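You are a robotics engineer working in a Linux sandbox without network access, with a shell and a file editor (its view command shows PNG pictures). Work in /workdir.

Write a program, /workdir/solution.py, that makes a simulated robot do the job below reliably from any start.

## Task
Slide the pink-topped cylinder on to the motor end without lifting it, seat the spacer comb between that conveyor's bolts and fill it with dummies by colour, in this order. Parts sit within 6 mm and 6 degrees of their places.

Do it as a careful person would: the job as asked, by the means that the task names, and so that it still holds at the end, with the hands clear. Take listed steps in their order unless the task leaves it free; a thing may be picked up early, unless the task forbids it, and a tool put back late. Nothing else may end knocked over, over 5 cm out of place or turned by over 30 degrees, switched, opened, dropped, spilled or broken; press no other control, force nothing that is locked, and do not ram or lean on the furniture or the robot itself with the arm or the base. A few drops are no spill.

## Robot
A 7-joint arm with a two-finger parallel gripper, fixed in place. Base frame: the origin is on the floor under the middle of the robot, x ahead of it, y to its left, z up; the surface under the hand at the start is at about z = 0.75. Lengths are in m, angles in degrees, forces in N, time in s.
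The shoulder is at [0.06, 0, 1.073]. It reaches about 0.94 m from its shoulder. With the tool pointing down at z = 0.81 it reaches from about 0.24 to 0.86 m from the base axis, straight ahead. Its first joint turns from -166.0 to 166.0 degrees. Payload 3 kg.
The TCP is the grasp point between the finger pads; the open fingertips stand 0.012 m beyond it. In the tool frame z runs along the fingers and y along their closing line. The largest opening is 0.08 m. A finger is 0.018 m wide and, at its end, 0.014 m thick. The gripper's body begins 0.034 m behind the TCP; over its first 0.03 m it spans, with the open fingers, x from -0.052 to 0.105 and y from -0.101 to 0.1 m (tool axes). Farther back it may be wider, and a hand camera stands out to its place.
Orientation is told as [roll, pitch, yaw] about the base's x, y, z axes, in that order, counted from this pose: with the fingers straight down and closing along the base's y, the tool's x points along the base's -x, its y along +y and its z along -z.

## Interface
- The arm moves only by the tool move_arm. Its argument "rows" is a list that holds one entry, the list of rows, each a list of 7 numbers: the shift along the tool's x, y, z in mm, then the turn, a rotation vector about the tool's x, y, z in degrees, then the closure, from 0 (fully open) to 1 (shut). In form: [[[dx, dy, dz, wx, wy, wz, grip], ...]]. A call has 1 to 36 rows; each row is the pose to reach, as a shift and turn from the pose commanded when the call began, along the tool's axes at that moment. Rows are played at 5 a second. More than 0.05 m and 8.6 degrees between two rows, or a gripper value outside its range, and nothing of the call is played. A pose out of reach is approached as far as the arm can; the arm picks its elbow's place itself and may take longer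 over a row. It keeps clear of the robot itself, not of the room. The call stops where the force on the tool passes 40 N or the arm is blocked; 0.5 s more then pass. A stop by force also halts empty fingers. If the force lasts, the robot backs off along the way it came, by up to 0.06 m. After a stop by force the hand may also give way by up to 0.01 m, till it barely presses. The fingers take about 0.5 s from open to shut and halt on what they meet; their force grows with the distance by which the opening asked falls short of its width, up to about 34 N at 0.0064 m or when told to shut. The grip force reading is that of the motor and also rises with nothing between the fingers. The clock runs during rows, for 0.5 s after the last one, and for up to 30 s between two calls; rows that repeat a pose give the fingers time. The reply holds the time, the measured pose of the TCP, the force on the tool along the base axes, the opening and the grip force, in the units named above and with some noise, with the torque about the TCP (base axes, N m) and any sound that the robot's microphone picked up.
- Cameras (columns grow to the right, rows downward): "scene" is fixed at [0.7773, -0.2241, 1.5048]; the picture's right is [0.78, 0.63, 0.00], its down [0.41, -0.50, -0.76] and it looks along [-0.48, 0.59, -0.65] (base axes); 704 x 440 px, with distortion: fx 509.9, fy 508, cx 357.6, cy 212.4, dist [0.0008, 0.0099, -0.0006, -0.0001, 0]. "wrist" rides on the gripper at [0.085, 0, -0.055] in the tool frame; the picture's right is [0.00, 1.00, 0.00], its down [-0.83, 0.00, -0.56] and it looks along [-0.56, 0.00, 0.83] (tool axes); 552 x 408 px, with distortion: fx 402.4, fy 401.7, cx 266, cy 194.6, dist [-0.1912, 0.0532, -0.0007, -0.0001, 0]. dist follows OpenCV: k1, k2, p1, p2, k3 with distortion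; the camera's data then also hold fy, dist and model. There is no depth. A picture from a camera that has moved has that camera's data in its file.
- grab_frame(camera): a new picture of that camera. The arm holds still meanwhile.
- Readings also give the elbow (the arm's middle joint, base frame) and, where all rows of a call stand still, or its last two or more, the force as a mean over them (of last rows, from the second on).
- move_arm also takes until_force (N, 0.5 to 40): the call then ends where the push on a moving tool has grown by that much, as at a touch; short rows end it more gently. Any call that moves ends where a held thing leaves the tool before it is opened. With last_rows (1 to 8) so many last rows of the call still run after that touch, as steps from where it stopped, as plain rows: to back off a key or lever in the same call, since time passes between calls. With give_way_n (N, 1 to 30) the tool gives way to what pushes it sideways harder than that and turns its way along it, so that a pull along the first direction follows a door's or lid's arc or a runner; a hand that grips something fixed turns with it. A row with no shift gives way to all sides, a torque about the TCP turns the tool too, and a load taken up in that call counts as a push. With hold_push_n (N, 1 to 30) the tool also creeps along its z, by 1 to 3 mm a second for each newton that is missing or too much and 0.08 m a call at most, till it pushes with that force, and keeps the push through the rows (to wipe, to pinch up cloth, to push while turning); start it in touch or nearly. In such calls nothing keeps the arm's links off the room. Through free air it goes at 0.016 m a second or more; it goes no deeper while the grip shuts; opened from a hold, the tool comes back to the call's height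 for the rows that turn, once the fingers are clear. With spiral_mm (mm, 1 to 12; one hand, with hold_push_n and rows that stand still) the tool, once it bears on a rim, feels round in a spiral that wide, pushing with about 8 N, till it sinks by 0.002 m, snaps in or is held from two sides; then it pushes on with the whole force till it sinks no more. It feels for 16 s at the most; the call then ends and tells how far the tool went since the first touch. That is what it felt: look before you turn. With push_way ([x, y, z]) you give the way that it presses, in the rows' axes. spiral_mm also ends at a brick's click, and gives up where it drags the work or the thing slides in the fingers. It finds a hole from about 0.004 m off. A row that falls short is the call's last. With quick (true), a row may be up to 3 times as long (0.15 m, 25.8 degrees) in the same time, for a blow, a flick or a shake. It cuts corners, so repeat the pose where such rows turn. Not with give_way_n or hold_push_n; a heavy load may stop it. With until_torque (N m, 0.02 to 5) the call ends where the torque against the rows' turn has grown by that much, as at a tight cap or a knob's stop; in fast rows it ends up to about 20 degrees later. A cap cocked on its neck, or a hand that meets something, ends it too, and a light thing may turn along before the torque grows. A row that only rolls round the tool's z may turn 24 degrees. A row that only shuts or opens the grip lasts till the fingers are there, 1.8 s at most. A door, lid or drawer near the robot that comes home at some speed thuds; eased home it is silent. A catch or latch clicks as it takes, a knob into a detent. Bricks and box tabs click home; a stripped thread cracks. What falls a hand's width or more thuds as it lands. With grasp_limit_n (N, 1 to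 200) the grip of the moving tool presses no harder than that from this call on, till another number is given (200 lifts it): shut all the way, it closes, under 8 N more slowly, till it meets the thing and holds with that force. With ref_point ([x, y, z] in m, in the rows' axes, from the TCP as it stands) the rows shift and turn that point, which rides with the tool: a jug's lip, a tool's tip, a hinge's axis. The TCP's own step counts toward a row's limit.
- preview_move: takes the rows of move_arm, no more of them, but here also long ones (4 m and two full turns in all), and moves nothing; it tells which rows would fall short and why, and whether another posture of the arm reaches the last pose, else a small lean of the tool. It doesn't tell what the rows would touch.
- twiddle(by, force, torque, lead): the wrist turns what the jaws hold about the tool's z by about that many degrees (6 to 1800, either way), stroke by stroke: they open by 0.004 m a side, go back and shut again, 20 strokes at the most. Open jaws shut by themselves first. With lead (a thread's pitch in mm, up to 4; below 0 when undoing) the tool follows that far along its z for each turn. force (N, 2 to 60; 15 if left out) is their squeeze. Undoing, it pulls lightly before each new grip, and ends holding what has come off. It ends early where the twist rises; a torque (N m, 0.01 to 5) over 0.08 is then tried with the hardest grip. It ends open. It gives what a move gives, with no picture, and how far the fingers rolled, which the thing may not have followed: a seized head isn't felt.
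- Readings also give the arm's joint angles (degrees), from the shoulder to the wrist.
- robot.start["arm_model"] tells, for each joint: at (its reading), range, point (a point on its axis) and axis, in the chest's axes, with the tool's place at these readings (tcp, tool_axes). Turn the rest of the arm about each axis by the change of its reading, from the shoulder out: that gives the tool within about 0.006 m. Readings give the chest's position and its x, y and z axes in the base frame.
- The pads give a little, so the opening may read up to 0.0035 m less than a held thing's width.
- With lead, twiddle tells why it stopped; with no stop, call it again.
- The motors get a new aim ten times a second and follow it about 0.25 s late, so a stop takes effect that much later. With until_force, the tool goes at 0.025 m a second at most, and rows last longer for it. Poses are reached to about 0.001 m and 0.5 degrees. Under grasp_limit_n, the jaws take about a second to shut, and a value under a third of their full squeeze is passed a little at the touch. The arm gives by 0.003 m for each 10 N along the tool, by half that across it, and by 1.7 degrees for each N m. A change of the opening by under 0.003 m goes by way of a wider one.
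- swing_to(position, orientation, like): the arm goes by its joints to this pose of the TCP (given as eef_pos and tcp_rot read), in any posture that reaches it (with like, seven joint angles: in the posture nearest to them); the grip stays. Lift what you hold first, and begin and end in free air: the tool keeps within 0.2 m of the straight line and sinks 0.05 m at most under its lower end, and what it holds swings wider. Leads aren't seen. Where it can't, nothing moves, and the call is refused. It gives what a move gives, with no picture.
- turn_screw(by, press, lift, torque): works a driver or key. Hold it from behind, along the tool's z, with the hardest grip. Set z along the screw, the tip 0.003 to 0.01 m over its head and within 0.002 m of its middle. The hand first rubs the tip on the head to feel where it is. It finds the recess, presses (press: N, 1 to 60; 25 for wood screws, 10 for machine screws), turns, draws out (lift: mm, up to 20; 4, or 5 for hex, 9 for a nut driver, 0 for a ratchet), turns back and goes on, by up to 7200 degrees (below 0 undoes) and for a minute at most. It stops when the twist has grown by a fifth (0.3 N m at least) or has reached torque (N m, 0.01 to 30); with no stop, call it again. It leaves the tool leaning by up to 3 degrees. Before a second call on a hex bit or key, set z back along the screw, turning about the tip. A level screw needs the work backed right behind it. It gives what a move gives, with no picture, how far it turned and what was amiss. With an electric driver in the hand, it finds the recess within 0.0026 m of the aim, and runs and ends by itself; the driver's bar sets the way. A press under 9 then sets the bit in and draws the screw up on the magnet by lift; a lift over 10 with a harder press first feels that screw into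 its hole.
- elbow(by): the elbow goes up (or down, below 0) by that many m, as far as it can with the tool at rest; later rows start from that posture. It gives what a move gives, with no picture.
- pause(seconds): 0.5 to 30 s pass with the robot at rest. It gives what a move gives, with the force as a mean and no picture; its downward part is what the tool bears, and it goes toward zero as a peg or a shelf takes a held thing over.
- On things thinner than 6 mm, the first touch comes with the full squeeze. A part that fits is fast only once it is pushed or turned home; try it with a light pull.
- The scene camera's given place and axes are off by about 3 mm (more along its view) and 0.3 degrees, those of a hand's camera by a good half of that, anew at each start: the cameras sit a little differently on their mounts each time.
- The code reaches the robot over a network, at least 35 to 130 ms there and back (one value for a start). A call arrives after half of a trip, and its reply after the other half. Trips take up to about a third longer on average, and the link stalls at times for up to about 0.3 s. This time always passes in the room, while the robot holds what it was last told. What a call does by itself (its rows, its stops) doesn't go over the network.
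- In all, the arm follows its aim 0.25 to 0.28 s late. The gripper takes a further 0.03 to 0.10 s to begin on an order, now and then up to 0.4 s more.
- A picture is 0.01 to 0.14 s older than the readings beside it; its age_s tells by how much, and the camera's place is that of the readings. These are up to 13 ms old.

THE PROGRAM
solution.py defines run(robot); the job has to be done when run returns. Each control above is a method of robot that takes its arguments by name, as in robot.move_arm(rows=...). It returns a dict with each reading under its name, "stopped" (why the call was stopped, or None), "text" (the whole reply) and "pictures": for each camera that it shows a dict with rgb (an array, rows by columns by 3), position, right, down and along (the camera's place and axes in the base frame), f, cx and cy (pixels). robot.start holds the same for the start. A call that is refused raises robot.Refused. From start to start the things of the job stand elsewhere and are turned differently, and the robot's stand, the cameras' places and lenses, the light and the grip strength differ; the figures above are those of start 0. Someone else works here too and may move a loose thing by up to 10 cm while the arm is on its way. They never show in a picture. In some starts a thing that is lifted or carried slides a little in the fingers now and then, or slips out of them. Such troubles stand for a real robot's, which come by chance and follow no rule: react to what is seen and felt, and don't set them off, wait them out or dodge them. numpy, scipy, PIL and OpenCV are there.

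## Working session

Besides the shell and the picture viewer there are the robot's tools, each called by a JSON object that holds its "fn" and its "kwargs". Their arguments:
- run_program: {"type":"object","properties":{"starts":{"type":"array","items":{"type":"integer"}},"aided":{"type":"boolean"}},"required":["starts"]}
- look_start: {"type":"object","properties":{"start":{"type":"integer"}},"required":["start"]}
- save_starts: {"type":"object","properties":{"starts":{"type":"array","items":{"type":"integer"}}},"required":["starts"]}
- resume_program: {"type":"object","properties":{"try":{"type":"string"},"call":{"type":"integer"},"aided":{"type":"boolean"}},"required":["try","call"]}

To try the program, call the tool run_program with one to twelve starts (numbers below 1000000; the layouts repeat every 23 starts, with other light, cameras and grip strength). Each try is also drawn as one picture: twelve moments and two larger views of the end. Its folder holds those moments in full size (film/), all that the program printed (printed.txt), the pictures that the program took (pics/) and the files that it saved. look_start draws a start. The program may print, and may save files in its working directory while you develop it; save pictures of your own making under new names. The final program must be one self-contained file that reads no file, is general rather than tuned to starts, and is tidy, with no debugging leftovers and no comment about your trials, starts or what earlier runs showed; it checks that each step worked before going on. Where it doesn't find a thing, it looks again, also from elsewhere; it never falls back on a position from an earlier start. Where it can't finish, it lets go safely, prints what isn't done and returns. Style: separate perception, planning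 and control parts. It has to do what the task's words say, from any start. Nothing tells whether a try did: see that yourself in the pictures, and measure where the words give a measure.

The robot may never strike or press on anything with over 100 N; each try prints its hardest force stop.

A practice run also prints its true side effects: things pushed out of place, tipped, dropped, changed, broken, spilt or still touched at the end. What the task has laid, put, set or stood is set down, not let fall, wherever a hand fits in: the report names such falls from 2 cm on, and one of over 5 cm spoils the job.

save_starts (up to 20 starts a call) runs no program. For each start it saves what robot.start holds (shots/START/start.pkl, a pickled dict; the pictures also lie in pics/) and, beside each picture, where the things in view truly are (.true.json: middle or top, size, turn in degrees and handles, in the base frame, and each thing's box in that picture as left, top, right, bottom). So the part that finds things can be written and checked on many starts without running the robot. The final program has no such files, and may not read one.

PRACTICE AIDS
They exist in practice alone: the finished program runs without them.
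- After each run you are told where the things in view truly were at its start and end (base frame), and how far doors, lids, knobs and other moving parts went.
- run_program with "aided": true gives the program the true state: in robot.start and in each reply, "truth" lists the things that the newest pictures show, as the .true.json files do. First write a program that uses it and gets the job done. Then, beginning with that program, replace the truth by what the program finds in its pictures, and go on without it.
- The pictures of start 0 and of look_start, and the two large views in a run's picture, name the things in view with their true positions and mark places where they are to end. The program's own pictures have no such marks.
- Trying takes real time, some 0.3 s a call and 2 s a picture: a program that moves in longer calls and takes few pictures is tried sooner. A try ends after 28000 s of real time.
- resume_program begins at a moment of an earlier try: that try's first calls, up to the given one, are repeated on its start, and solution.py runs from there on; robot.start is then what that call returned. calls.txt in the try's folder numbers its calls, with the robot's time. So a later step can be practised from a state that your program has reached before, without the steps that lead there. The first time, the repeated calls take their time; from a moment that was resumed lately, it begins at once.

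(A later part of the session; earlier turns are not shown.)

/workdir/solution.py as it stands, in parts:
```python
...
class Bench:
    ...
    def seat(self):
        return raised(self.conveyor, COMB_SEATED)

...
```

View /workdir/runs/041_start105/film.png

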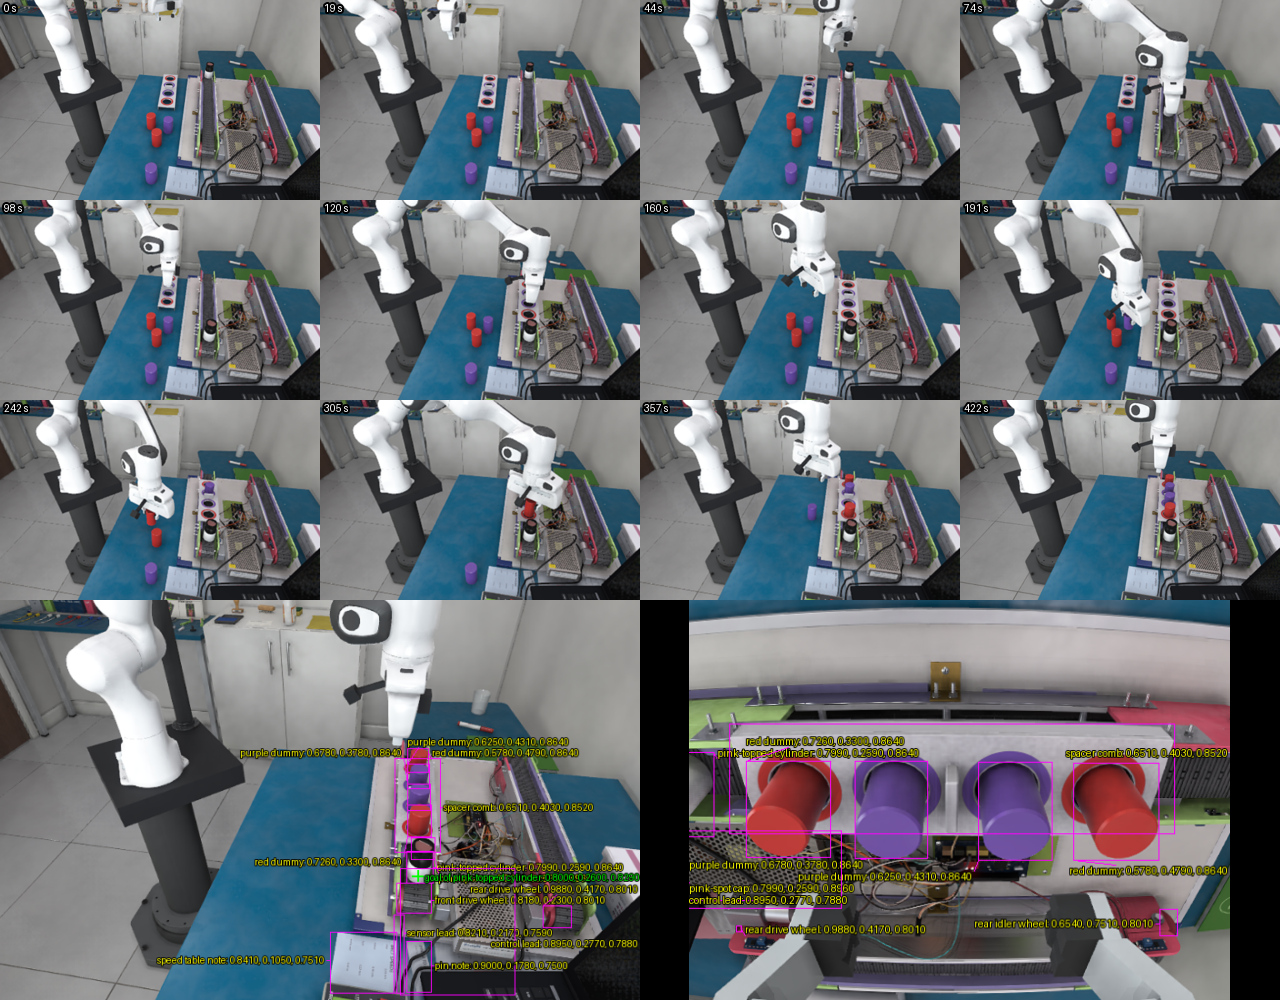

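{"fn": "run_program", "kwargs": {"starts": [112,113,114,115,116,117,118,119,120,121,122]}}

```text
start 112: the program ran to its end; ended at 358 s after 231 calls; force stops 0; side effects: none; picture: runs/042_start112/film.png
truly, at the start (base frame, m): pink-topped cylinder middle [0.467, 0.664, 0.864], turned -45.0 degrees; spacer comb middle [0.406, 0.415, 0.771], turned -67.0 degrees; red dummy middle [0.605, 0.214, 0.785], turned -19.0 degrees; purple dummy middle [0.562, 0.287, 0.785], turned -75.0 degrees; purple dummy middle [0.699, 0.236, 0.785], turned 61.0 degrees; red dummy middle [0.698, 0.121, 0.785], turned 131.0 degrees; pink-spot cap middle [0.467, 0.664, 0.896], turned -45.0 degrees
truly, at the end (base frame, m): pink-topped cylinder middle [0.764, 0.365, 0.864], turned -45.0 degrees; spacer comb middle [0.617, 0.509, 0.852], turned -45.0 degrees; red dummy middle [0.543, 0.584, 0.864], turned -24.0 degrees; purple dummy middle [0.59, 0.535, 0.864], turned -69.0 degrees; purple dummy middle [0.644, 0.484, 0.864], turned 65.0 degrees; red dummy middle [0.691, 0.436, 0.864], turned 127.0 degrees; pink-spot cap middle [0.764, 0.365, 0.896], turned -45.0 degrees; front idler wheel middle [0.447, 0.671, 0.801], turned to 0.0 degrees (shut 0.0, open 360.0); front drive wheel middle [0.782, 0.336, 0.801], turned to 0.0 degrees (shut 0.0, open 360.0); sensor lead middle [0.786, 0.323, 0.759]; control lead middle [0.86, 0.383, 0.788]; pin note middle [0.864, 0.284, 0.75], its own corners [[0.818, 0.296, 0.75], [0.893, 0.246, 0.75], [0.91, 0.272, 0.75], [0.836, 0.322, 0.75]], 100% lying open; speed table note middle [0.806, 0.211, 0.751], its own corners [[0.734, 0.209, 0.75], [0.804, 0.138, 0.75], [0.879, 0.212, 0.75], [0.808, 0.283,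 0.75]], 100% lying open; rear drive wheel middle [0.952, 0.523, 0.801], turned to 0.0 degrees (shut 0.0, open 360.0); rear idler wheel middle [0.619, 0.856, 0.801], turned to 0.0 degrees (shut 0.0, open 360.0)
truly, parts that move: front drive wheel turns from 0 (shut) to 360 (open) degrees: 0 at the start, 0 to 0 on the way, 0 at the end; power switch turns from -11 (shut) to 11 (open) degrees: 11 at the start, 11 to 11 on the way, 11 at the end; front belt selector turns from -45 (shut) to 45 (open) degrees: 0 at the start, 0 to 0 on the way, 0 at the end; rear belt selector turns from -45 (shut) to 45 (open) degrees: 0 at the start, 0 to 0 on the way, 0 at the end; rear drive wheel turns from 0 (shut) to 360 (open) degrees: 0 at the start, 0 to 0 on the way, 0 at the end; front idler wheel turns from 0 (shut) to 360 (open) degrees: 0 at the start, 0 to 0 on the way, 0 at the end; rear idler wheel turns from 0 (shut) to 360 (open) degrees: 0 at the start, 0 to 0 on the way, 0 at the end; jog button slides from 0 (shut) to 3 (open) mm: -0 at the start, -0 to -0 on the way, -0 at the end
The job is done.

start 113: the program ran to its end; ended at 336 s after 205 calls; force stops 0; side effects: none; picture: runs/042_start113/film.png
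truly, at the start (base frame, m): pink-topped cylinder middle [0.431, 0.558, 0.864], turned -45.0 degrees; spacer comb middle [0.383, 0.382, 0.771], turned -47.0 degrees; red dummy middle [0.332, 0.291, 0.785], turned 156.0 degrees; purple dummy middle [0.519, 0.139, 0.785], turned 49.0 degrees; purple dummy middle [0.529, 0.217, 0.785], turned 57.0 degrees; red dummy middle [0.666, 0.073, 0.785], turned 54.0 degrees
truly, at the end (base frame, m): pink-topped cylinder middle [0.728, 0.259, 0.864], turned -46.0 degrees; spacer comb middle [0.582, 0.404, 0.852], turned -45.0 degrees; red dummy middle [0.507, 0.479, 0.864], turned 150.0 degrees; purple dummy middle [0.607, 0.378, 0.864], turned 44.0 degrees; purple dummy middle [0.556, 0.43, 0.864], turned 52.0 degrees; red dummy middle [0.656, 0.33, 0.864], turned 48.0 degrees; pink-spot cap middle [0.728, 0.259, 0.896], turned -46.0 degrees; front idler wheel middle [0.411, 0.566, 0.801], turned to 0.0 degrees (shut 0.0, open 360.0); control lead middle [0.825, 0.277, 0.788]; pin note middle [0.829, 0.178, 0.75], its own corners [[0.783, 0.19, 0.75], [0.858, 0.14, 0.75], [0.875, 0.166, 0.75], [0.8, 0.216, 0.75]], 100% lying open; speed table note middle [0.771, 0.105, 0.751], its own corners [[0.698, 0.103, 0.75], [0.769, 0.032, 0.75], [0.843, 0.107, 0.75], [0.772, 0.177, 0.75]], 100% lying open; rear drive wheel middle [0.917, 0.417, 0.801], turned to 0.0 degrees (shut 0.0, open 360.0); rear idler wheel middle [0.583, 0.75, 0.801], turned to 0.0 degrees (shut 0.0, open 360.0)
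truly, parts that move: front drive wheel turns from 0 (shut) to 360 (open) degrees: 0 at the start, 0 to 0 on the way, 0 at the end; power switch turns from -11 (shut) to 11 (open) degrees: 11 at the start, 11 to 11 on the way, 11 at the end; front belt selector turns from -45 (shut) to 45 (open) degrees: 0 at the start, 0 to 0 on the way, 0 at the end; rear belt selector turns from -45 (shut) to 45 (open) degrees: 0 at the start, 0 to 0 on the way, 0 at the end; rear drive wheel turns from 0 (shut) to 360 (open) degrees: 0 at the start, 0 to 0 on the way, 0 at the end; front idler wheel turns from 0 (shut) to 360 (open) degrees: 0 at the start, 0 to 0 on the way, 0 at the end; rear idler wheel turns from 0 (shut) to 360 (open) degrees: 0 at the start, 0 to 0 on the way, 0 at the end; speed dial turns from 0 (shut) to 180 (open) degrees: 90 at the start, 90 to 90 on the way, 90 at the end
The job is done.

start 114: the program ran to its end; ended at 413 s after 256 calls; force stops 0; side effects: none; picture: runs/042_start114/film.png
truly, at the start (base frame, m): pink-topped cylinder middle [0.502, 0.628, 0.864], turned -45.0 degrees; spacer comb middle [0.399, 0.396, 0.771], turned -29.0 degrees; red dummy middle [0.631, 0.271, 0.785], turned 148.0 degrees; purple dummy middle [0.685, 0.121, 0.785], turned 134.0 degrees; purple dummy middle [0.58, 0.162, 0.785], turned 176.0 degrees; red dummy middle [0.719, 0.185, 0.785], turned 43.0 degrees
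truly, at the end (base frame, m): pink-topped cylinder middle [0.798, 0.328, 0.864], turned -45.0 degrees; spacer comb middle [0.653, 0.473, 0.852], turned -45.0 degrees; red dummy middle [0.579, 0.549, 0.864], turned 143.0 degrees; purple dummy middle [0.678, 0.448, 0.864], turned 129.0 degrees; purple dummy middle [0.627, 0.501, 0.864], turned 171.0 degrees; red dummy middle [0.727, 0.399, 0.864], turned 39.0 degrees; pink-spot cap middle [0.798, 0.328, 0.896], turned -45.0 degrees; front idler wheel middle [0.482, 0.636, 0.801], turned to 0.0 degrees (shut 0.0, open 360.0); control lead middle [0.895, 0.348, 0.788]; speed table note middle [0.841, 0.175, 0.751], its own corners [[0.769, 0.174, 0.75], [0.84, 0.103, 0.75], [0.914, 0.177, 0.75], [0.843, 0.248, 0.75]], 100% lying open; rear drive wheel middle [0.988, 0.487, 0.801], turned to 0.0 degrees (shut 0.0, open 360.0); rear idler wheel middle [0.654, 0.821, 0.801], turned to 0.0 degrees (shut 0.0, open 360.0)
truly, parts that move: front drive wheel turns from 0 (shut) to 360 (open) degrees: 0 at the start, 0 to 0 on the way, 0 at the end; power switch turns from -11 (shut) to 11 (open) degrees: 11 at the start, 11 to 11 on the way, 11 at the end; front belt selector turns from -45 (shut) to 45 (open) degrees: 0 at the start, 0 to 0 on the way, 0 at the end; rear belt selector turns from -45 (shut) to 45 (open) degrees: 0 at the start, 0 to 0 on the way, 0 at the end; rear drive wheel turns from 0 (shut) to 360 (open) degrees: 0 at the start, 0 to 0 on the way, 0 at the end; front idler wheel turns from 0 (shut) to 360 (open) degrees: 0 at the start, 0 to 0 on the way, 0 at the end; rear idler wheel turns from 0 (shut) to 360 (open) degrees: 0 at the start, 0 to 0 on the way, 0 at the end; speed dial turns from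 0 (shut) to 180 (open) degrees: 90 at the start, 90 to 90 on the way, 90 at the end
While trying to seat the comb: stopped in row 14: the held thing left the tool; the commanded pose is now the measured one.
While trying to fill the comb: the red dummy is no longer where it was seen.
The job is done.

start 115: the program ran to its end; ended at 335 s after 211 calls; force stops 0; side effects: none; picture: runs/042_start115/film.png
truly, at the start (base frame, m): pink-topped cylinder middle [0.361, 0.628, 0.864], turned -45.0 degrees; spacer comb middle [0.303, 0.47, 0.771], turned -45.0 degrees; red dummy middle [0.304, 0.227, 0.785], turned 1.0 degrees; purple dummy middle [0.544, 0.247, 0.785], turned -144.0 degrees; purple dummy middle [0.517, 0.116, 0.785], turned -110.0 degrees; red dummy middle [0.412, 0.29, 0.785], turned 171.0 degrees; pink-spot cap middle [0.361, 0.628, 0.896], turned -45.0 degrees; front drive wheel middle [0.676, 0.3, 0.801], turned to 0.0 degrees (shut 0.0, open 360.0); sensor lead middle [0.68, 0.287, 0.759]; front idler wheel middle [0.34, 0.636, 0.801], turned to 0.0 degrees (shut 0.0, open 360.0)
truly, at the end (base frame, m): pink-topped cylinder middle [0.658, 0.33, 0.864], turned -45.0 degrees; spacer comb middle [0.511, 0.474, 0.852], turned -45.0 degrees; red dummy middle [0.585, 0.401, 0.864], turned -4.0 degrees; purple dummy middle [0.484, 0.501, 0.864], turned -120.0 degrees; purple dummy middle [0.537, 0.448, 0.864], turned -116.0 degrees; red dummy middle [0.436, 0.548, 0.864], turned 167.0 degrees; pink-spot cap middle [0.658, 0.33, 0.896], turned -45.0 degrees; front idler wheel middle [0.34, 0.636, 0.801], turned to 0.0 degrees (shut 0.0, open 360.0); control lead middle [0.754, 0.348, 0.788]; speed table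 note middle [0.7, 0.175, 0.751], its own corners [[0.628, 0.174, 0.75], [0.698, 0.103, 0.75], [0.772, 0.177, 0.75], [0.702, 0.248, 0.75]], 100% lying open; rear drive wheel middle [0.846, 0.487, 0.801], turned to 0.0 degrees (shut 0.0, open 360.0); rear idler wheel middle [0.513, 0.821, 0.801], turned to 0.0 degrees (shut 0.0, open 360.0)
truly, parts that move: front drive wheel turns from 0 (shut) to 360 (open) degrees: 0 at the start, 0 to 0 on the way, 0 at the end; front idler wheel turns from 0 (shut) to 360 (open) degrees: 0 at the start, 0 to 0 on the way, 0 at the end; power switch turns from -11 (shut) to 11 (open) degrees: 11 at the start, 11 to 11 on the way, 11 at the end; front belt selector turns from -45 (shut) to 45 (open) degrees: 0 at the start, 0 to 0 on the way, 0 at the end; rear belt selector turns from -45 (shut) to 45 (open) degrees: 0 at the start, 0 to 0 on the way, 0 at the end; rear drive wheel turns from 0 (shut) to 360 (open) degrees: 0 at the start, 0 to 0 on the way, 0 at the end; rear idler wheel turns from 0 (shut) to 360 (open) degrees: 0 at the start, 0 to 0 on the way, 0 at the end; speed dial turns from 0 (shut) to 180 (open) degrees: 90 at the start, 90 to 90 on the way, 90 at the end
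The job is done.

start 116: the program ran to its end; ended at 557 s after 358 calls; force stops 0; side effects: none; picture: runs/042_start116/film.png
truly, at the start (base frame, m): pink-topped cylinder middle [0.396, 0.734, 0.864], turned -45.0 degrees; spacer comb middle [0.338, 0.576, 0.771], turned -45.0 degrees; red dummy middle [0.452, 0.269, 0.785], turned -98.0 degrees; purple dummy middle [0.605, 0.29, 0.785], turned -111.0 degrees; purple dummy middle [0.428, 0.366, 0.785], turned -14.0 degrees; red dummy middle [0.516, 0.406, 0.785], turned -137.0 degrees; front drive wheel middle [0.712, 0.407, 0.801], turned to 0.0 degrees (shut 0.0, open 360.0); sensor lead middle [0.715, 0.394, 0.759]; speed table note middle [0.735, 0.282, 0.751], its own corners [[0.663, 0.28, 0.75], [0.734, 0.209, 0.75], [0.808, 0.283, 0.75], [0.737, 0.354, 0.75]], 100% lying open
truly, at the end (base frame, m): pink-topped cylinder middle [0.691, 0.434, 0.864], turned -45.0 degrees; spacer comb middle [0.546, 0.581, 0.852], turned -45.0 degrees; red dummy middle [0.62, 0.507, 0.864], turned -60.0 degrees; purple dummy middle [0.571, 0.555, 0.864], turned -70.0 degrees; purple dummy middle [0.519, 0.607, 0.864], turned -19.0 degrees; red dummy middle [0.471, 0.655, 0.864], turned -111.0 degrees; pink-spot cap middle [0.691, 0.434, 0.896], turned -45.0 degrees; front idler wheel middle [0.376, 0.742, 0.801], turned to 0.0 degrees (shut 0.0, open 360.0); front drive wheel middle [0.712, 0.407, 0.801], turned to 0.0 degrees (shut 0.0, open 360.0); sensor lead middle [0.715, 0.394, 0.759]; control lead middle [0.789, 0.454, 0.788]; pin note middle [0.794, 0.355, 0.75], its own corners [[0.748, 0.367, 0.75], [0.822, 0.317, 0.75], [0.84, 0.343, 0.75], [0.765, 0.393, 0.75]],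 100% lying open; speed table note middle [0.735, 0.282, 0.751], its own corners [[0.663, 0.28, 0.75], [0.734, 0.209, 0.75], [0.808, 0.283, 0.75], [0.737, 0.354, 0.75]], 100% lying open; rear drive wheel middle [0.882, 0.594, 0.801], turned to 0.0 degrees (shut 0.0, open 360.0); rear idler wheel middle [0.548, 0.927, 0.801], turned to 0.0 degrees (shut 0.0, open 360.0)
truly, parts that move: front drive wheel turns from 0 (shut) to 360 (open) degrees: 0 at the start, 0 to 0 on the way, 0 at the end; power switch turns from -11 (shut) to 11 (open) degrees: 11 at the start, 11 to 11 on the way, 11 at the end; front belt selector turns from -45 (shut) to 45 (open) degrees: 0 at the start, 0 to 0 on the way, 0 at the end; rear belt selector turns from -45 (shut) to 45 (open) degrees: 0 at the start, 0 to 0 on the way, 0 at the end; rear drive wheel turns from 0 (shut) to 360 (open) degrees: 0 at the start, 0 to 0 on the way, 0 at the end; front idler wheel turns from 0 (shut) to 360 (open) degrees: 0 at the start, 0 to 0 on the way, 0 at the end; rear idler wheel turns from 0 (shut) to 360 (open) degrees: 0 at the start, 0 to 0 on the way, 0 at the end
While trying to fill the comb: the purple dummy has slid to the fingertips.
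While trying to fill the comb: stopped in row 11: the held thing left the tool; the commanded pose is now the measured one.
While trying to fill the comb: the red dummy has slid to the fingertips.
While trying to fill the comb: the red dummy has slipped.
The job is done.

start 117: the program ran to its end; ended at 353 s after 224 calls; force stops 0; side effects: none; picture: runs/042_start117/film.png
truly, at the start (base frame, m): pink-topped cylinder middle [0.431, 0.628, 0.864], turned -45.0 degrees; spacer comb middle [0.3, 0.364, 0.771], turned 139.0 degrees; red dummy middle [0.484, 0.324, 0.785], turned -34.0 degrees; purple dummy middle [0.579, 0.139, 0.785], turned -89.0 degrees; purple dummy middle [0.639, 0.206, 0.785], turned 158.0 degrees; red dummy middle [0.48, 0.215, 0.785], turned 167.0 degrees; pink-spot cap middle [0.431, 0.628, 0.896], turned -45.0 degrees; front idler wheel middle [0.411, 0.636, 0.801], turned to 0.0 degrees (shut 0.0, open 360.0)
truly, at the end (base frame, m): pink-topped cylinder middle [0.728, 0.33, 0.864], turned -45.0 degrees; spacer comb middle [0.581, 0.474, 0.852], turned 135.0 degrees; red dummy middle [0.507, 0.548, 0.864], turned -39.0 degrees; purple dummy middle [0.607, 0.449, 0.864], turned -94.0 degrees; purple dummy middle [0.554, 0.501, 0.864], turned 163.0 degrees; red dummy middle [0.655, 0.401, 0.864], turned 163.0 degrees; pink-spot cap middle [0.728, 0.33, 0.896], turned -45.0 degrees; front drive wheel middle [0.747, 0.3, 0.801], turned to 0.0 degrees (shut 0.0, open 360.0); sensor lead middle [0.751, 0.288, 0.759]; control lead middle [0.825, 0.348, 0.788]; pin note middle [0.829, 0.249, 0.75], its own corners [[0.783, 0.261, 0.75], [0.858, 0.211, 0.75], [0.875, 0.237, 0.75], [0.8, 0.287, 0.75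]], 100% lying open; speed table note middle [0.771, 0.176, 0.751], its own corners [[0.698, 0.174, 0.75], [0.769, 0.103, 0.75], [0.843, 0.177, 0.75], [0.772, 0.248, 0.75]], 100% lying open; rear drive wheel middle [0.917, 0.488, 0.801], turned to 0.0 degrees (shut 0.0, open 360.0); rear idler wheel middle [0.583, 0.821, 0.801], turned to 0.0 degrees (shut 0.0, open 360.0)
truly, parts that move: front idler wheel turns from 0 (shut) to 360 (open) degrees: 0 at the start, 0 to 0 on the way, 0 at the end; front drive wheel turns from 0 (shut) to 360 (open) degrees: 0 at the start, 0 to 0 on the way, 0 at the end; power switch turns from -11 (shut) to 11 (open) degrees: 11 at the start, 11 to 11 on the way, 11 at the end; front belt selector turns from -45 (shut) to 45 (open) degrees: 0 at the start, 0 to 0 on the way, 0 at the end; rear belt selector turns from -45 (shut) to 45 (open) degrees: 0 at the start, 0 to 0 on the way, 0 at the end; rear drive wheel turns from 0 (shut) to 360 (open) degrees: 0 at the start, 0 to 0 on the way, 0 at the end; rear idler wheel turns from 0 (shut) to 360 (open) degrees: 0 at the start, 0 to 0 on the way, 0 at the end
The job is done.

start 118: the program ran to its end; ended at 379 s after 230 calls; force stops 0; side effects: none; picture: runs/042_start118/film.png
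truly, at the start (base frame, m): pink-topped cylinder middle [0.467, 0.593, 0.864], turned -45.0 degrees; spacer comb middle [0.401, 0.414, 0.771], turned -44.0 degrees; red dummy middle [0.522, 0.237, 0.785], turned 43.0 degrees; purple dummy middle [0.661, 0.031, 0.785], turned -26.0 degrees; purple dummy middle [0.668, 0.142, 0.785], turned -32.0 degrees; red dummy middle [0.557, 0.166, 0.785], turned -53.0 degrees; pink-spot cap middle [0.467, 0.593, 0.896], turned -45.0 degrees; front idler wheel middle [0.447, 0.601, 0.801], turned to 0.0 degrees (shut 0.0, open 360.0)
truly, at the end (base frame, m): pink-topped cylinder middle [0.762, 0.293, 0.864], turned -45.0 degrees; spacer comb middle [0.617, 0.439, 0.852], turned -45.0 degrees; red dummy middle [0.542, 0.515, 0.864], turned 59.0 degrees; purple dummy middle [0.644, 0.414, 0.864], turned -31.0 degrees; purple dummy middle [0.592, 0.466, 0.864], turned -37.0 degrees; red dummy middle [0.691, 0.365, 0.864], turned -38.0 degrees; pink-spot cap middle [0.762, 0.293, 0.896], turned -45.0 degrees; front drive wheel middle [0.782, 0.265, 0.801], turned to 0.0 degrees (shut 0.0, open 360.0); sensor lead middle [0.786, 0.252, 0.759]; control lead middle [0.86, 0.312, 0.788]; pin note middle [0.864, 0.213, 0.75], its own corners [[0.818, 0.225, 0.75], [0.893, 0.175, 0.75], [0.91, 0.201, 0.75], [0.836, 0.251, 0.75]], 100% lying open; speed table note middle [0.806, 0.14, 0.751], its own corners [[0.734, 0.138, 0.75], [0.804, 0.068, 0.75], [0.879, 0.142, 0.75], [0.808, 0.212, 0.75]], 100% lying open; rear drive wheel middle [0.952, 0.452, 0.801], turned to 0.0 degrees (shut 0.0, open 360.0); rear idler wheel middle [0.619, 0.786, 0.801], turned to 0.0 degrees (shut 0.0, open 360.0)
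truly, parts that move: front idler wheel turns from 0 (shut) to 360 (open) degrees: 0 at the start, 0 to 0 on the way, 0 at the end; front drive wheel turns from 0 (shut) to 360 (open) degrees: 0 at the start, 0 to 0 on the way, 0 at the end; power switch turns from -11 (shut) to 11 (open) degrees: 11 at the start, 11 to 11 on the way, 11 at the end; front belt selector turns from -45 (shut) to 45 (open) degrees: 0 at the start, 0 to 0 on the way, 0 at the end; rear belt selector turns from -45 (shut) to 45 (open) degrees: 0 at the start, 0 to 0 on the way, 0 at the end; rear drive wheel turns from 0 (shut) to 360 (open) degrees: 0 at the start, 0 to 0 on the way, 0 at the end; rear idler wheel turns from 0 (shut) to 360 (open) degrees: 0 at the start, 0 to 0 on the way, 0 at the end; speed dial turns from 0 (shut) to 180 (open) degrees: 90 at the start, 90 to 90 on the way, 90 at the end
While trying to fill the comb: the red dummy is no longer where it was seen.
The job is done.

start 119: the program ran to its end; ended at 380 s after 232 calls; force stops 0; side effects: none; picture: runs/042_start119/film.png
truly, at the start (base frame, m): pink-topped cylinder middle [0.502, 0.628, 0.864], turned -45.0 degrees; spacer comb middle [0.411, 0.42, 0.771], turned -53.0 degrees; red dummy middle [0.755, 0.118, 0.785], turned -145.0 degrees; purple dummy middle [0.594, 0.143, 0.785], turned -25.0 degrees; purple dummy middle [0.678, 0.196, 0.785], turned -86.0 degrees; red dummy middle [0.552, 0.289, 0.785], turned -142.0 degrees
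truly, at the end (base frame, m): pink-topped cylinder middle [0.799, 0.329, 0.864], turned -45.0 degrees; spacer comb middle [0.652, 0.475, 0.852], turned -45.0 degrees; red dummy middle [0.727, 0.4, 0.864], turned -150.0 degrees; purple dummy middle [0.678, 0.449, 0.864], turned -30.0 degrees; purple dummy middle [0.626, 0.502, 0.864], turned -84.0 degrees; red dummy middle [0.577, 0.55, 0.864], turned -147.0 degrees; pink-spot cap middle [0.799, 0.329, 0.896], turned -45.0 degrees; front drive wheel middle [0.818, 0.3, 0.801], turned to 0.0 degrees (shut 0.0, open 360.0); sensor lead middle [0.821, 0.287, 0.759]; control lead middle [0.895, 0.348, 0.788]; pin note middle [0.9, 0.248, 0.75], its own corners [[0.854, 0.261, 0.75], [0.929, 0.21, 0.75], [0.946, 0.236, 0.75], [0.871, 0.286, 0.75]], 100% lying open; speed table note middle [0.841, 0.175, 0.751], its own corners [[0.769, 0.174, 0.75], [0.84, 0.103, 0.75], [0.914, 0.177, 0.75], [0.843, 0.248, 0.75]], 100% lying open; rear drive wheel middle [0.988, 0.487, 0.801], turned to 0.0 degrees (shut 0.0, open 360.0); rear idler wheel middle [0.654, 0.821, 0.801], turned to 0.0 degrees (shut 0.0, open 360.0)
truly, parts that move: front drive wheel turns from 0 (shut) to 360 (open) degrees: 0 at the start, 0 to 0 on the way, 0 at the end; power switch turns from -11 (shut) to 11 (open) degrees: 11 at the start, 11 to 11 on the way, 11 at the end; front belt selector turns from -45 (shut) to 45 (open) degrees: 0 at the start, 0 to 0 on the way, 0 at the end; rear belt selector turns from -45 (shut) to 45 (open) degrees: 0 at the start, 0 to 0 on the way, 0 at the end; rear drive wheel turns from 0 (shut) to 360 (open) degrees: 0 at the start, 0 to 0 on the way, 0 at the end; front idler wheel turns from 0 (shut) to 360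 (open) degrees: 0 at the start, 0 to 0 on the way, 0 at the end; rear idler wheel turns from 0 (shut) to 360 (open) degrees: 0 at the start, 0 to 0 on the way, 0 at the end
While trying to fill the comb: the purple dummy is no longer where it was seen.
The job is done.

start 120: the program ran to its end; ended at 347 s after 216 calls; force stops 0; side effects: none; picture: runs/042_start120/film.png
truly, at the start (base frame, m): pink-topped cylinder middle [0.396, 0.593, 0.864], turned -45.0 degrees; spacer comb middle [0.291, 0.381, 0.771], turned -19.0 degrees; red dummy middle [0.673, 0.068, 0.785], turned -100.0 degrees; purple dummy middle [0.444, 0.157, 0.785], turned 173.0 degrees; purple dummy middle [0.525, 0.235, 0.785], turned -172.0 degrees; red dummy middle [0.456, 0.28, 0.785], turned 37.0 degrees; pink-spot cap middle [0.396, 0.593, 0.896], turned -45.0 degrees; front idler wheel middle [0.376, 0.601, 0.801], turned to 0.0 degrees (shut 0.0, open 360.0)
truly, at the end (base frame, m): pink-topped cylinder middle [0.693, 0.293, 0.864], turned -45.0 degrees; spacer comb middle [0.546, 0.438, 0.852], turned -45.0 degrees; red dummy middle [0.62, 0.364, 0.864], turned -104.0 degrees; purple dummy middle [0.572, 0.412, 0.864], turned 179.0 degrees; purple dummy middle [0.52, 0.464, 0.864], turned -156.0 degrees; red dummy middle [0.471, 0.513, 0.864], turned 42.0 degrees; pink-spot cap middle [0.693, 0.293, 0.896], turned -45.0 degrees; front idler wheel middle [0.376, 0.601, 0.801], turned to 0.0 degrees (shut 0.0, open 360.0); front drive wheel middle [0.712, 0.265, 0.801], turned to 0.0 degrees (shut 0.0, open 360.0); control lead middle [0.789, 0.312, 0.788]; pin note middle [0.794, 0.213, 0.75], its own corners [[0.748, 0.225, 0.75], [0.822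, 0.175, 0.75], [0.84, 0.201, 0.75], [0.765, 0.251, 0.75]], 100% lying open; speed table note middle [0.735, 0.14, 0.751], its own corners [[0.663, 0.138, 0.75], [0.734, 0.068, 0.75], [0.808, 0.142, 0.75], [0.737, 0.212, 0.75]], 100% lying open; rear drive wheel middle [0.882, 0.452, 0.801], turned to 0.0 degrees (shut 0.0, open 360.0); rear idler wheel middle [0.548, 0.786, 0.801], turned to 0.0 degrees (shut 0.0, open 360.0)
truly, parts that move: front idler wheel turns from 0 (shut) to 360 (open) degrees: 0 at the start, 0 to 0 on the way, 0 at the end; front drive wheel turns from 0 (shut) to 360 (open) degrees: 0 at the start, 0 to 0 on the way, 0 at the end; power switch turns from -11 (shut) to 11 (open) degrees: 11 at the start, 11 to 11 on the way, 11 at the end; front belt selector turns from -45 (shut) to 45 (open) degrees: 0 at the start, 0 to 0 on the way, 0 at the end; rear belt selector turns from -45 (shut) to 45 (open) degrees: 0 at the start, 0 to 0 on the way, 0 at the end; rear drive wheel turns from 0 (shut) to 360 (open) degrees: 0 at the start, 0 to 0 on the way, 0 at the end; rear idler wheel turns from 0 (shut) to 360 (open) degrees: 0 at the start, 0 to 0 on the way, 0 at the end; speed dial turns from 0 (shut) to 180 (open) degrees: 90 at the start, 90 to 90 on the way, 90 at the end
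The job is done.

start 121: the program ran to its end; ended at 356 s after 232 calls; force stops 0; side effects: none; picture: runs/042_start121/film.png
truly, at the start (base frame, m): pink-topped cylinder middle [0.396, 0.664, 0.864], turned -45.0 degrees; spacer comb middle [0.306, 0.487, 0.771], turned -50.0 degrees; red dummy middle [0.539, 0.212, 0.785], turned -60.0 degrees; purple dummy middle [0.47, 0.18, 0.785], turned 5.0 degrees; purple dummy middle [0.531, 0.316, 0.785], turned -91.0 degrees; red dummy middle [0.407, 0.321, 0.785], turned 116.0 degrees; front drive wheel middle [0.712, 0.336, 0.801], turned to 0.0 degrees (shut 0.0, open 360.0)
truly, at the end (base frame, m): pink-topped cylinder middle [0.693, 0.365, 0.864], turned -45.0 degrees; spacer comb middle [0.546, 0.51, 0.852], turned -45.0 degrees; red dummy middle [0.621, 0.436, 0.864], turned -25.0 degrees; purple dummy middle [0.572, 0.484, 0.864], turned 1.0 degrees; purple dummy middle [0.521, 0.536, 0.864], turned -66.0 degrees; red dummy middle [0.472, 0.584, 0.864], turned 111.0 degrees; pink-spot cap middle [0.693, 0.365, 0.896], turned -45.0 degrees; front drive wheel middle [0.712, 0.336, 0.801], turned to 0.0 degrees (shut 0.0, open 360.0); sensor lead middle [0.715, 0.323, 0.759]; control lead middle [0.789, 0.383, 0.788]; pin note middle [0.794, 0.284, 0.75], its own corners [[0.748, 0.296, 0.75], [0.822, 0.246, 0.75], [0.84, 0.272, 0.75], [0.765, 0.322, 0.75]], 100% lying open; speed table note middle [0.735, 0.211, 0.751], its own corners [[0.663, 0.209, 0.75], [0.734, 0.138, 0.75], [0.808, 0.212, 0.75], [0.737, 0.283, 0.75]], 100% lying open; rear drive wheel middle [0.882, 0.523, 0.801], turned to 0.0 degrees (shut 0.0, open 360.0); rear idler wheel middle [0.548, 0.856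, 0.801], turned to 0.0 degrees (shut 0.0, open 360.0)
truly, parts that move: front drive wheel turns from 0 (shut) to 360 (open) degrees: 0 at the start, 0 to 0 on the way, 0 at the end; power switch turns from -11 (shut) to 11 (open) degrees: 11 at the start, 11 to 11 on the way, 11 at the end; front belt selector turns from -45 (shut) to 45 (open) degrees: 0 at the start, 0 to 0 on the way, 0 at the end; rear drive wheel turns from 0 (shut) to 360 (open) degrees: 0 at the start, 0 to 0 on the way, 0 at the end; front idler wheel turns from 0 (shut) to 360 (open) degrees: 0 at the start, 0 to 0 on the way, 0 at the end; rear idler wheel turns from 0 (shut) to 360 (open) degrees: 0 at the start, 0 to 0 on the way, 0 at the end
The job is done.

start 122: the program ran to its end; ended at 329 s after 210 calls; force stops 0; side effects: none; picture: runs/042_start122/film.png
truly, at the start (base frame, m): pink-topped cylinder middle [0.65, 0.139, 0.864], turned -90.0 degrees; spacer comb middle [0.499, 0.054, 0.771], turned -89.0 degrees; red dummy middle [0.476, -0.181, 0.785], turned 119.0 degrees; purple dummy middle [0.382, -0.121, 0.785], turned -144.0 degrees; purple dummy middle [0.399, 0.031, 0.785], turned 162.0 degrees; red dummy middle [0.486, -0.318, 0.785], turned 118.0 degrees; pink-spot cap middle [0.65, 0.139, 0.896], turned -90.0 degrees; front idler wheel middle [0.641, 0.159, 0.801], turned to 0.0 degrees (shut 0.0, open 360.0); front drive wheel middle [0.641, -0.316, 0.801], turned to 0.0 degrees (shut 0.0, open 360.0); sensor lead middle [0.634, -0.328, 0.759]
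truly, at the end (base frame, m): pink-topped cylinder middle [0.647, -0.282, 0.864], turned -90.0 degrees; spacer comb middle [0.647, -0.076, 0.852], turned -90.0 degrees; red dummy middle [0.647, 0.03, 0.864], turned 120.0 degrees; purple dummy middle [0.647, -0.038, 0.864], turned -144.0 degrees; purple dummy middle [0.647, -0.112, 0.864], turned 162.0 degrees; red dummy middle [0.648, -0.18, 0.864], turned 118.0 degrees; pink-spot cap middle [0.647, -0.282, 0.896], turned -90.0 degrees; front idler wheel middle [0.641, 0.159, 0.801], turned to 0.0 degrees (shut 0.0, open 360.0); front drive wheel middle [0.641, -0.316, 0.801], turned to 0.0 degrees (shut 0.0, open 360.0); control lead middle [0.729, -0.337, 0.788]; pin note middle [0.662, -0.411, 0.75], its own corners [[0.638, -0.369, 0.75], [0.655, -0.458, 0.75], [0.686, -0.452, 0.75], [0.668, -0.363, 0.75]], 100% lying open; speed table note middle [0.569, -0.421, 0.751], its own corners [[0.517, -0.371, 0.75], [0.516, -0.471, 0.75], [0.621, -0.471, 0.75], [0.622, -0.371, 0.75]], 100% lying open; rear drive wheel middle [0.893, -0.304, 0.801], turned to 0.0 degrees (shut 0.0, open 360.0); rear idler wheel middle [0.893, 0.168, 0.801], turned to 0.0 degrees (shut 0.0, open 360.0)
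truly, parts that move: front idler wheel turns from 0 (shut) to 360 (open) degrees: 0 at the start, 0 to 0 on the way, 0 at the end; front drive wheel turns from 0 (shut) to 360 (open) degrees: 0 at the start, 0 to 0 on the way, 0 at the end; power switch turns from -11 (shut) to 11 (open) degrees: 11 at the start, 11 to 11 on the way, 11 at the end; front belt selector turns from -45 (shut) to 45 (open) degrees: 0 at the start, 0 to 0 on the way, 0 at the end; rear belt selector turns from -45 (shut) to 45 (open) degrees: 0 at the start, 0 to 0 on the way, 0 at the end; rear drive wheel turns from 0 (shut) to 360 (open) degrees: 0 at the start, 0 to 0 on the way, 0 at the end; rear idler wheel turns from 0 (shut) to 360 (open) degrees: 0 at the start, 0 to 0 on the way, 0 at the end; speed dial turns from 0 (shut) to 180 (open) degrees: 90 at the start, 90 to 90 on the way, 90 at the end
The job is done.
```

```bash
ls /workdir/runs/042_start116 /workdir/runs/042_start116/film | head -40; mkdir -p /workdir/dev/v4 && cp /workdir/dev/p?_*.py /workdir/solution.py /workdir/dev/v4/
cat > /tmp/meas.py <<'EOF'
import numpy as np
# start: cyl start, cyl end, comb, red, purple, purple, red, heading
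D={
100:(326,664,623,364,475,509,401,584,448,536,501,485,549,436,-45),
101:(361,699,658,401,510,545,436,621,537,520,484,572,585,472,-45),
102:(467,522,763,224,617,368,691,295,590,395,642,343,542,444,-45),
103:(396,664,693,364,545,511,470,585,571,485,519,538,619,437,-45),
104:(650,139,649,-281,646,-75,647,-180,647,-112,647,-37,647,31,-90),
105:(502,558,799,259,651,403,578,479,678,378,625,431,726,330,-45),
106:(467,593,763,294,615,439,540,514,641,414,589,467,690,366,-45),
107:(502,628,800,329,651,474,576,549,677,449,625,501,726,400,-45),
108:(432,699,728,399,581,546,507,620,606,520,555,573,655,471,-45),
109:(467,522,765,224,617,368,542,444,591,395,643,342,691,294,-45),
110:(502,628,799,329,652,475,726,401,678,450,626,503,577,550,-45),
111:(432,628,728,329,582,474,656,401,608,449,555,502,507,549,-45),
112:(467,664,764,365,617,509,543,584,590,535,644,484,691,436,-45),
113:(431,558,728,259,582,404,507,479,607,378,556,430,656,330,-45),
114:(502,628,798,328,653,473,579,549,678,448,627,501,727,399,-45),
115:(361,628,658,330,511,474,585,401,484,501,537,448,436,548,-45),
116:(396,734,691,434,546,581,620,507,571,555,519,607,471,655,-45),
117:(431,628,728,330,581,474,507,548,607,449,554,501,655,401,-45),
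118:(467,593,762,293,617,439,542,515,644,414,592,466,691,365,-45),
119:(502,628,799,329,652,475,727,400,678,449,626,502,577,550,-45),
120:(396,593,693,293,546,438,620,364,572,412,520,464,471,513,-45),
121:(396,664,693,365,546,510,621,436,572,484,521,536,472,584,-45),
122:(650,139,647,-282,647,-76,647,30,647,-38,647,-112,648,-180,-90)}
rows=[]
for s,v in D.items():
    a=np.radians(v[-1]); R=np.array([[np.cos(a),-np.sin(a)],[np.sin(a),np.cos(a)]])
    p=(np.array(v[:-1],float).reshape(-1,2)-v[:2])@R
    rows.append(p)
rows=np.array(rows); seat=rows[:,2].mean(0); print('mean seat from the cylinder start',seat.round(1))
for s,p in zip(D,rows):
    d=p[3:]-p[2]; e=np.hypot(np.abs(d[:,0])-[105,37,37,105],d[:,1])
    print(s,'cyl off goal',(p[1]-[421.4,0]).round(1),'comb off mean',(p[2]-seat).round(1),'dummies off hole',e.round(1), 'sides ok', d[0,0]*d[3,0]<0 and d[1,0]*d[2,0]<0)
EOF
python /tmp/meas.py
```

```text
/workdir/runs/042_start116:
calls.txt
film
film.png
pics
printed.txt
solution.py

/workdir/runs/042_start116/film:
00_0s.png
01_23s.png
02_52s.png
03_89s.png
04_117s.png
05_147s.png
06_184s.png
07_229s.png
08_283s.png
09_374s.png
10_469s.png
11_557s.png
mean seat from the cylinder start [214.7  -3.1]
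100 cyl off goal [ 0.7 -2.1] comb off mean [ 0.2 -1.2] dummies off hole [0.8 1.2 2.2 1.3] sides ok True
101 cyl off goal [-0.7 -0.7] comb off mean [-0.5 -0.5] dummies off hole [1.8 1.4 0.9 1.5] sides ok True
102 cyl off goal [-1.4 -1.4] comb off mean [0.2 0.2] dummies off hole [1.3 1.2 1.6 1.9] sides ok True
103 cyl off goal [ 0.7 -2.1] comb off mean [-1.2  0.2] dummies off hole [0.8 0.2 0.9 0.3] sides ok True
104 cyl off goal [-1.4 -1. ] comb off mean [-0.7 -0.9] dummies off hole [1.  1.  1.4 1.4] sides ok True
105 cyl off goal [ 0.  -1.4] comb off mean [ 0.2 -1.2] dummies off hole [2.2 1.4 1.8 1.5] sides ok True
106 cyl off goal [-0.7 -2.1] comb off mean [-1.2 -1.2] dummies off hole [1.1 1.2 1.8 1.5] sides ok True
107 cyl off goal [ 0.7 -0.7] comb off mean [-0.5 -0.5] dummies off hole [1.1 1.2 0.9 0.8] sides ok True
108 cyl off goal [ 0.  -2.8] comb off mean [-1.2  0.2] dummies off hole [0.3 1.2 0.9 0.8] sides ok True
109 cyl off goal [ 0. -0.] comb off mean [0.2 0.2] dummies off hole [1.9 0.9 0.2 0.3] sides ok True
110 cyl off goal [ 0.  -1.4] comb off mean [-0.5  0.9] dummies off hole [0.3 1.2 1.8 1.1] sides ok True
111 cyl off goal [-0.7 -2.1] comb off mean [0.2 0.2] dummies off hole [1.3 1.2 2.  1.1] sides ok True
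112 cyl off goal [ 0.  -1.4] comb off mean [ 0.9 -0.5] dummies off hole [0.8 0.9 1.4 1.3] sides ok True
113 cyl off goal [ 0.  -1.4] comb off mean [0.9 0.9] dummies off hole [1.1 1.2 0.2 0.3] sides ok True
114 cyl off goal [ 0.  -2.8] comb off mean [1.6 0.2] dummies off hole [1.8 1.6 1.8 0.3] sides ok True
115 cyl off goal [-0.7 -0.7] comb off mean [0.2 0.2] dummies off hole [1.3 1.2 0.2 0.8] sides ok True
116 cyl off goal [-0.7 -3.5] comb off mean [-0.5  0.9] dummies off hole [0.3 1.2 0.9 0.8] sides ok True
117 cyl off goal [-0.7 -0.7] comb off mean [0.2 0.2] dummies off hole [0.3 1.2 1.2 1.3] sides ok True
118 cyl off goal [-0.7 -3.5] comb off mean [0.2 0.2] dummies off hole [1.9 1.4 1.4 0.3] sides ok True
119 cyl off goal [ 0.  -1.4] comb off mean [-0.5  0.9] dummies off hole [1.1 0.2 0.9 1.1] sides ok True
120 cyl off goal [ 0.7 -2.1] comb off mean [ 0.9 -0.5] dummies off hole [0.3 0.2 0.2 1.1] sides ok True
121 cyl off goal [ 0.  -1.4] comb off mean [0.2 0.2] dummies off hole [0.8 0.2 1.2 0.3] sides ok True
122 cyl off goal [-0.4 -3. ] comb off mean [0.3 0.1] dummies off hole [1.  1.  1.  1.4] sides ok True
```

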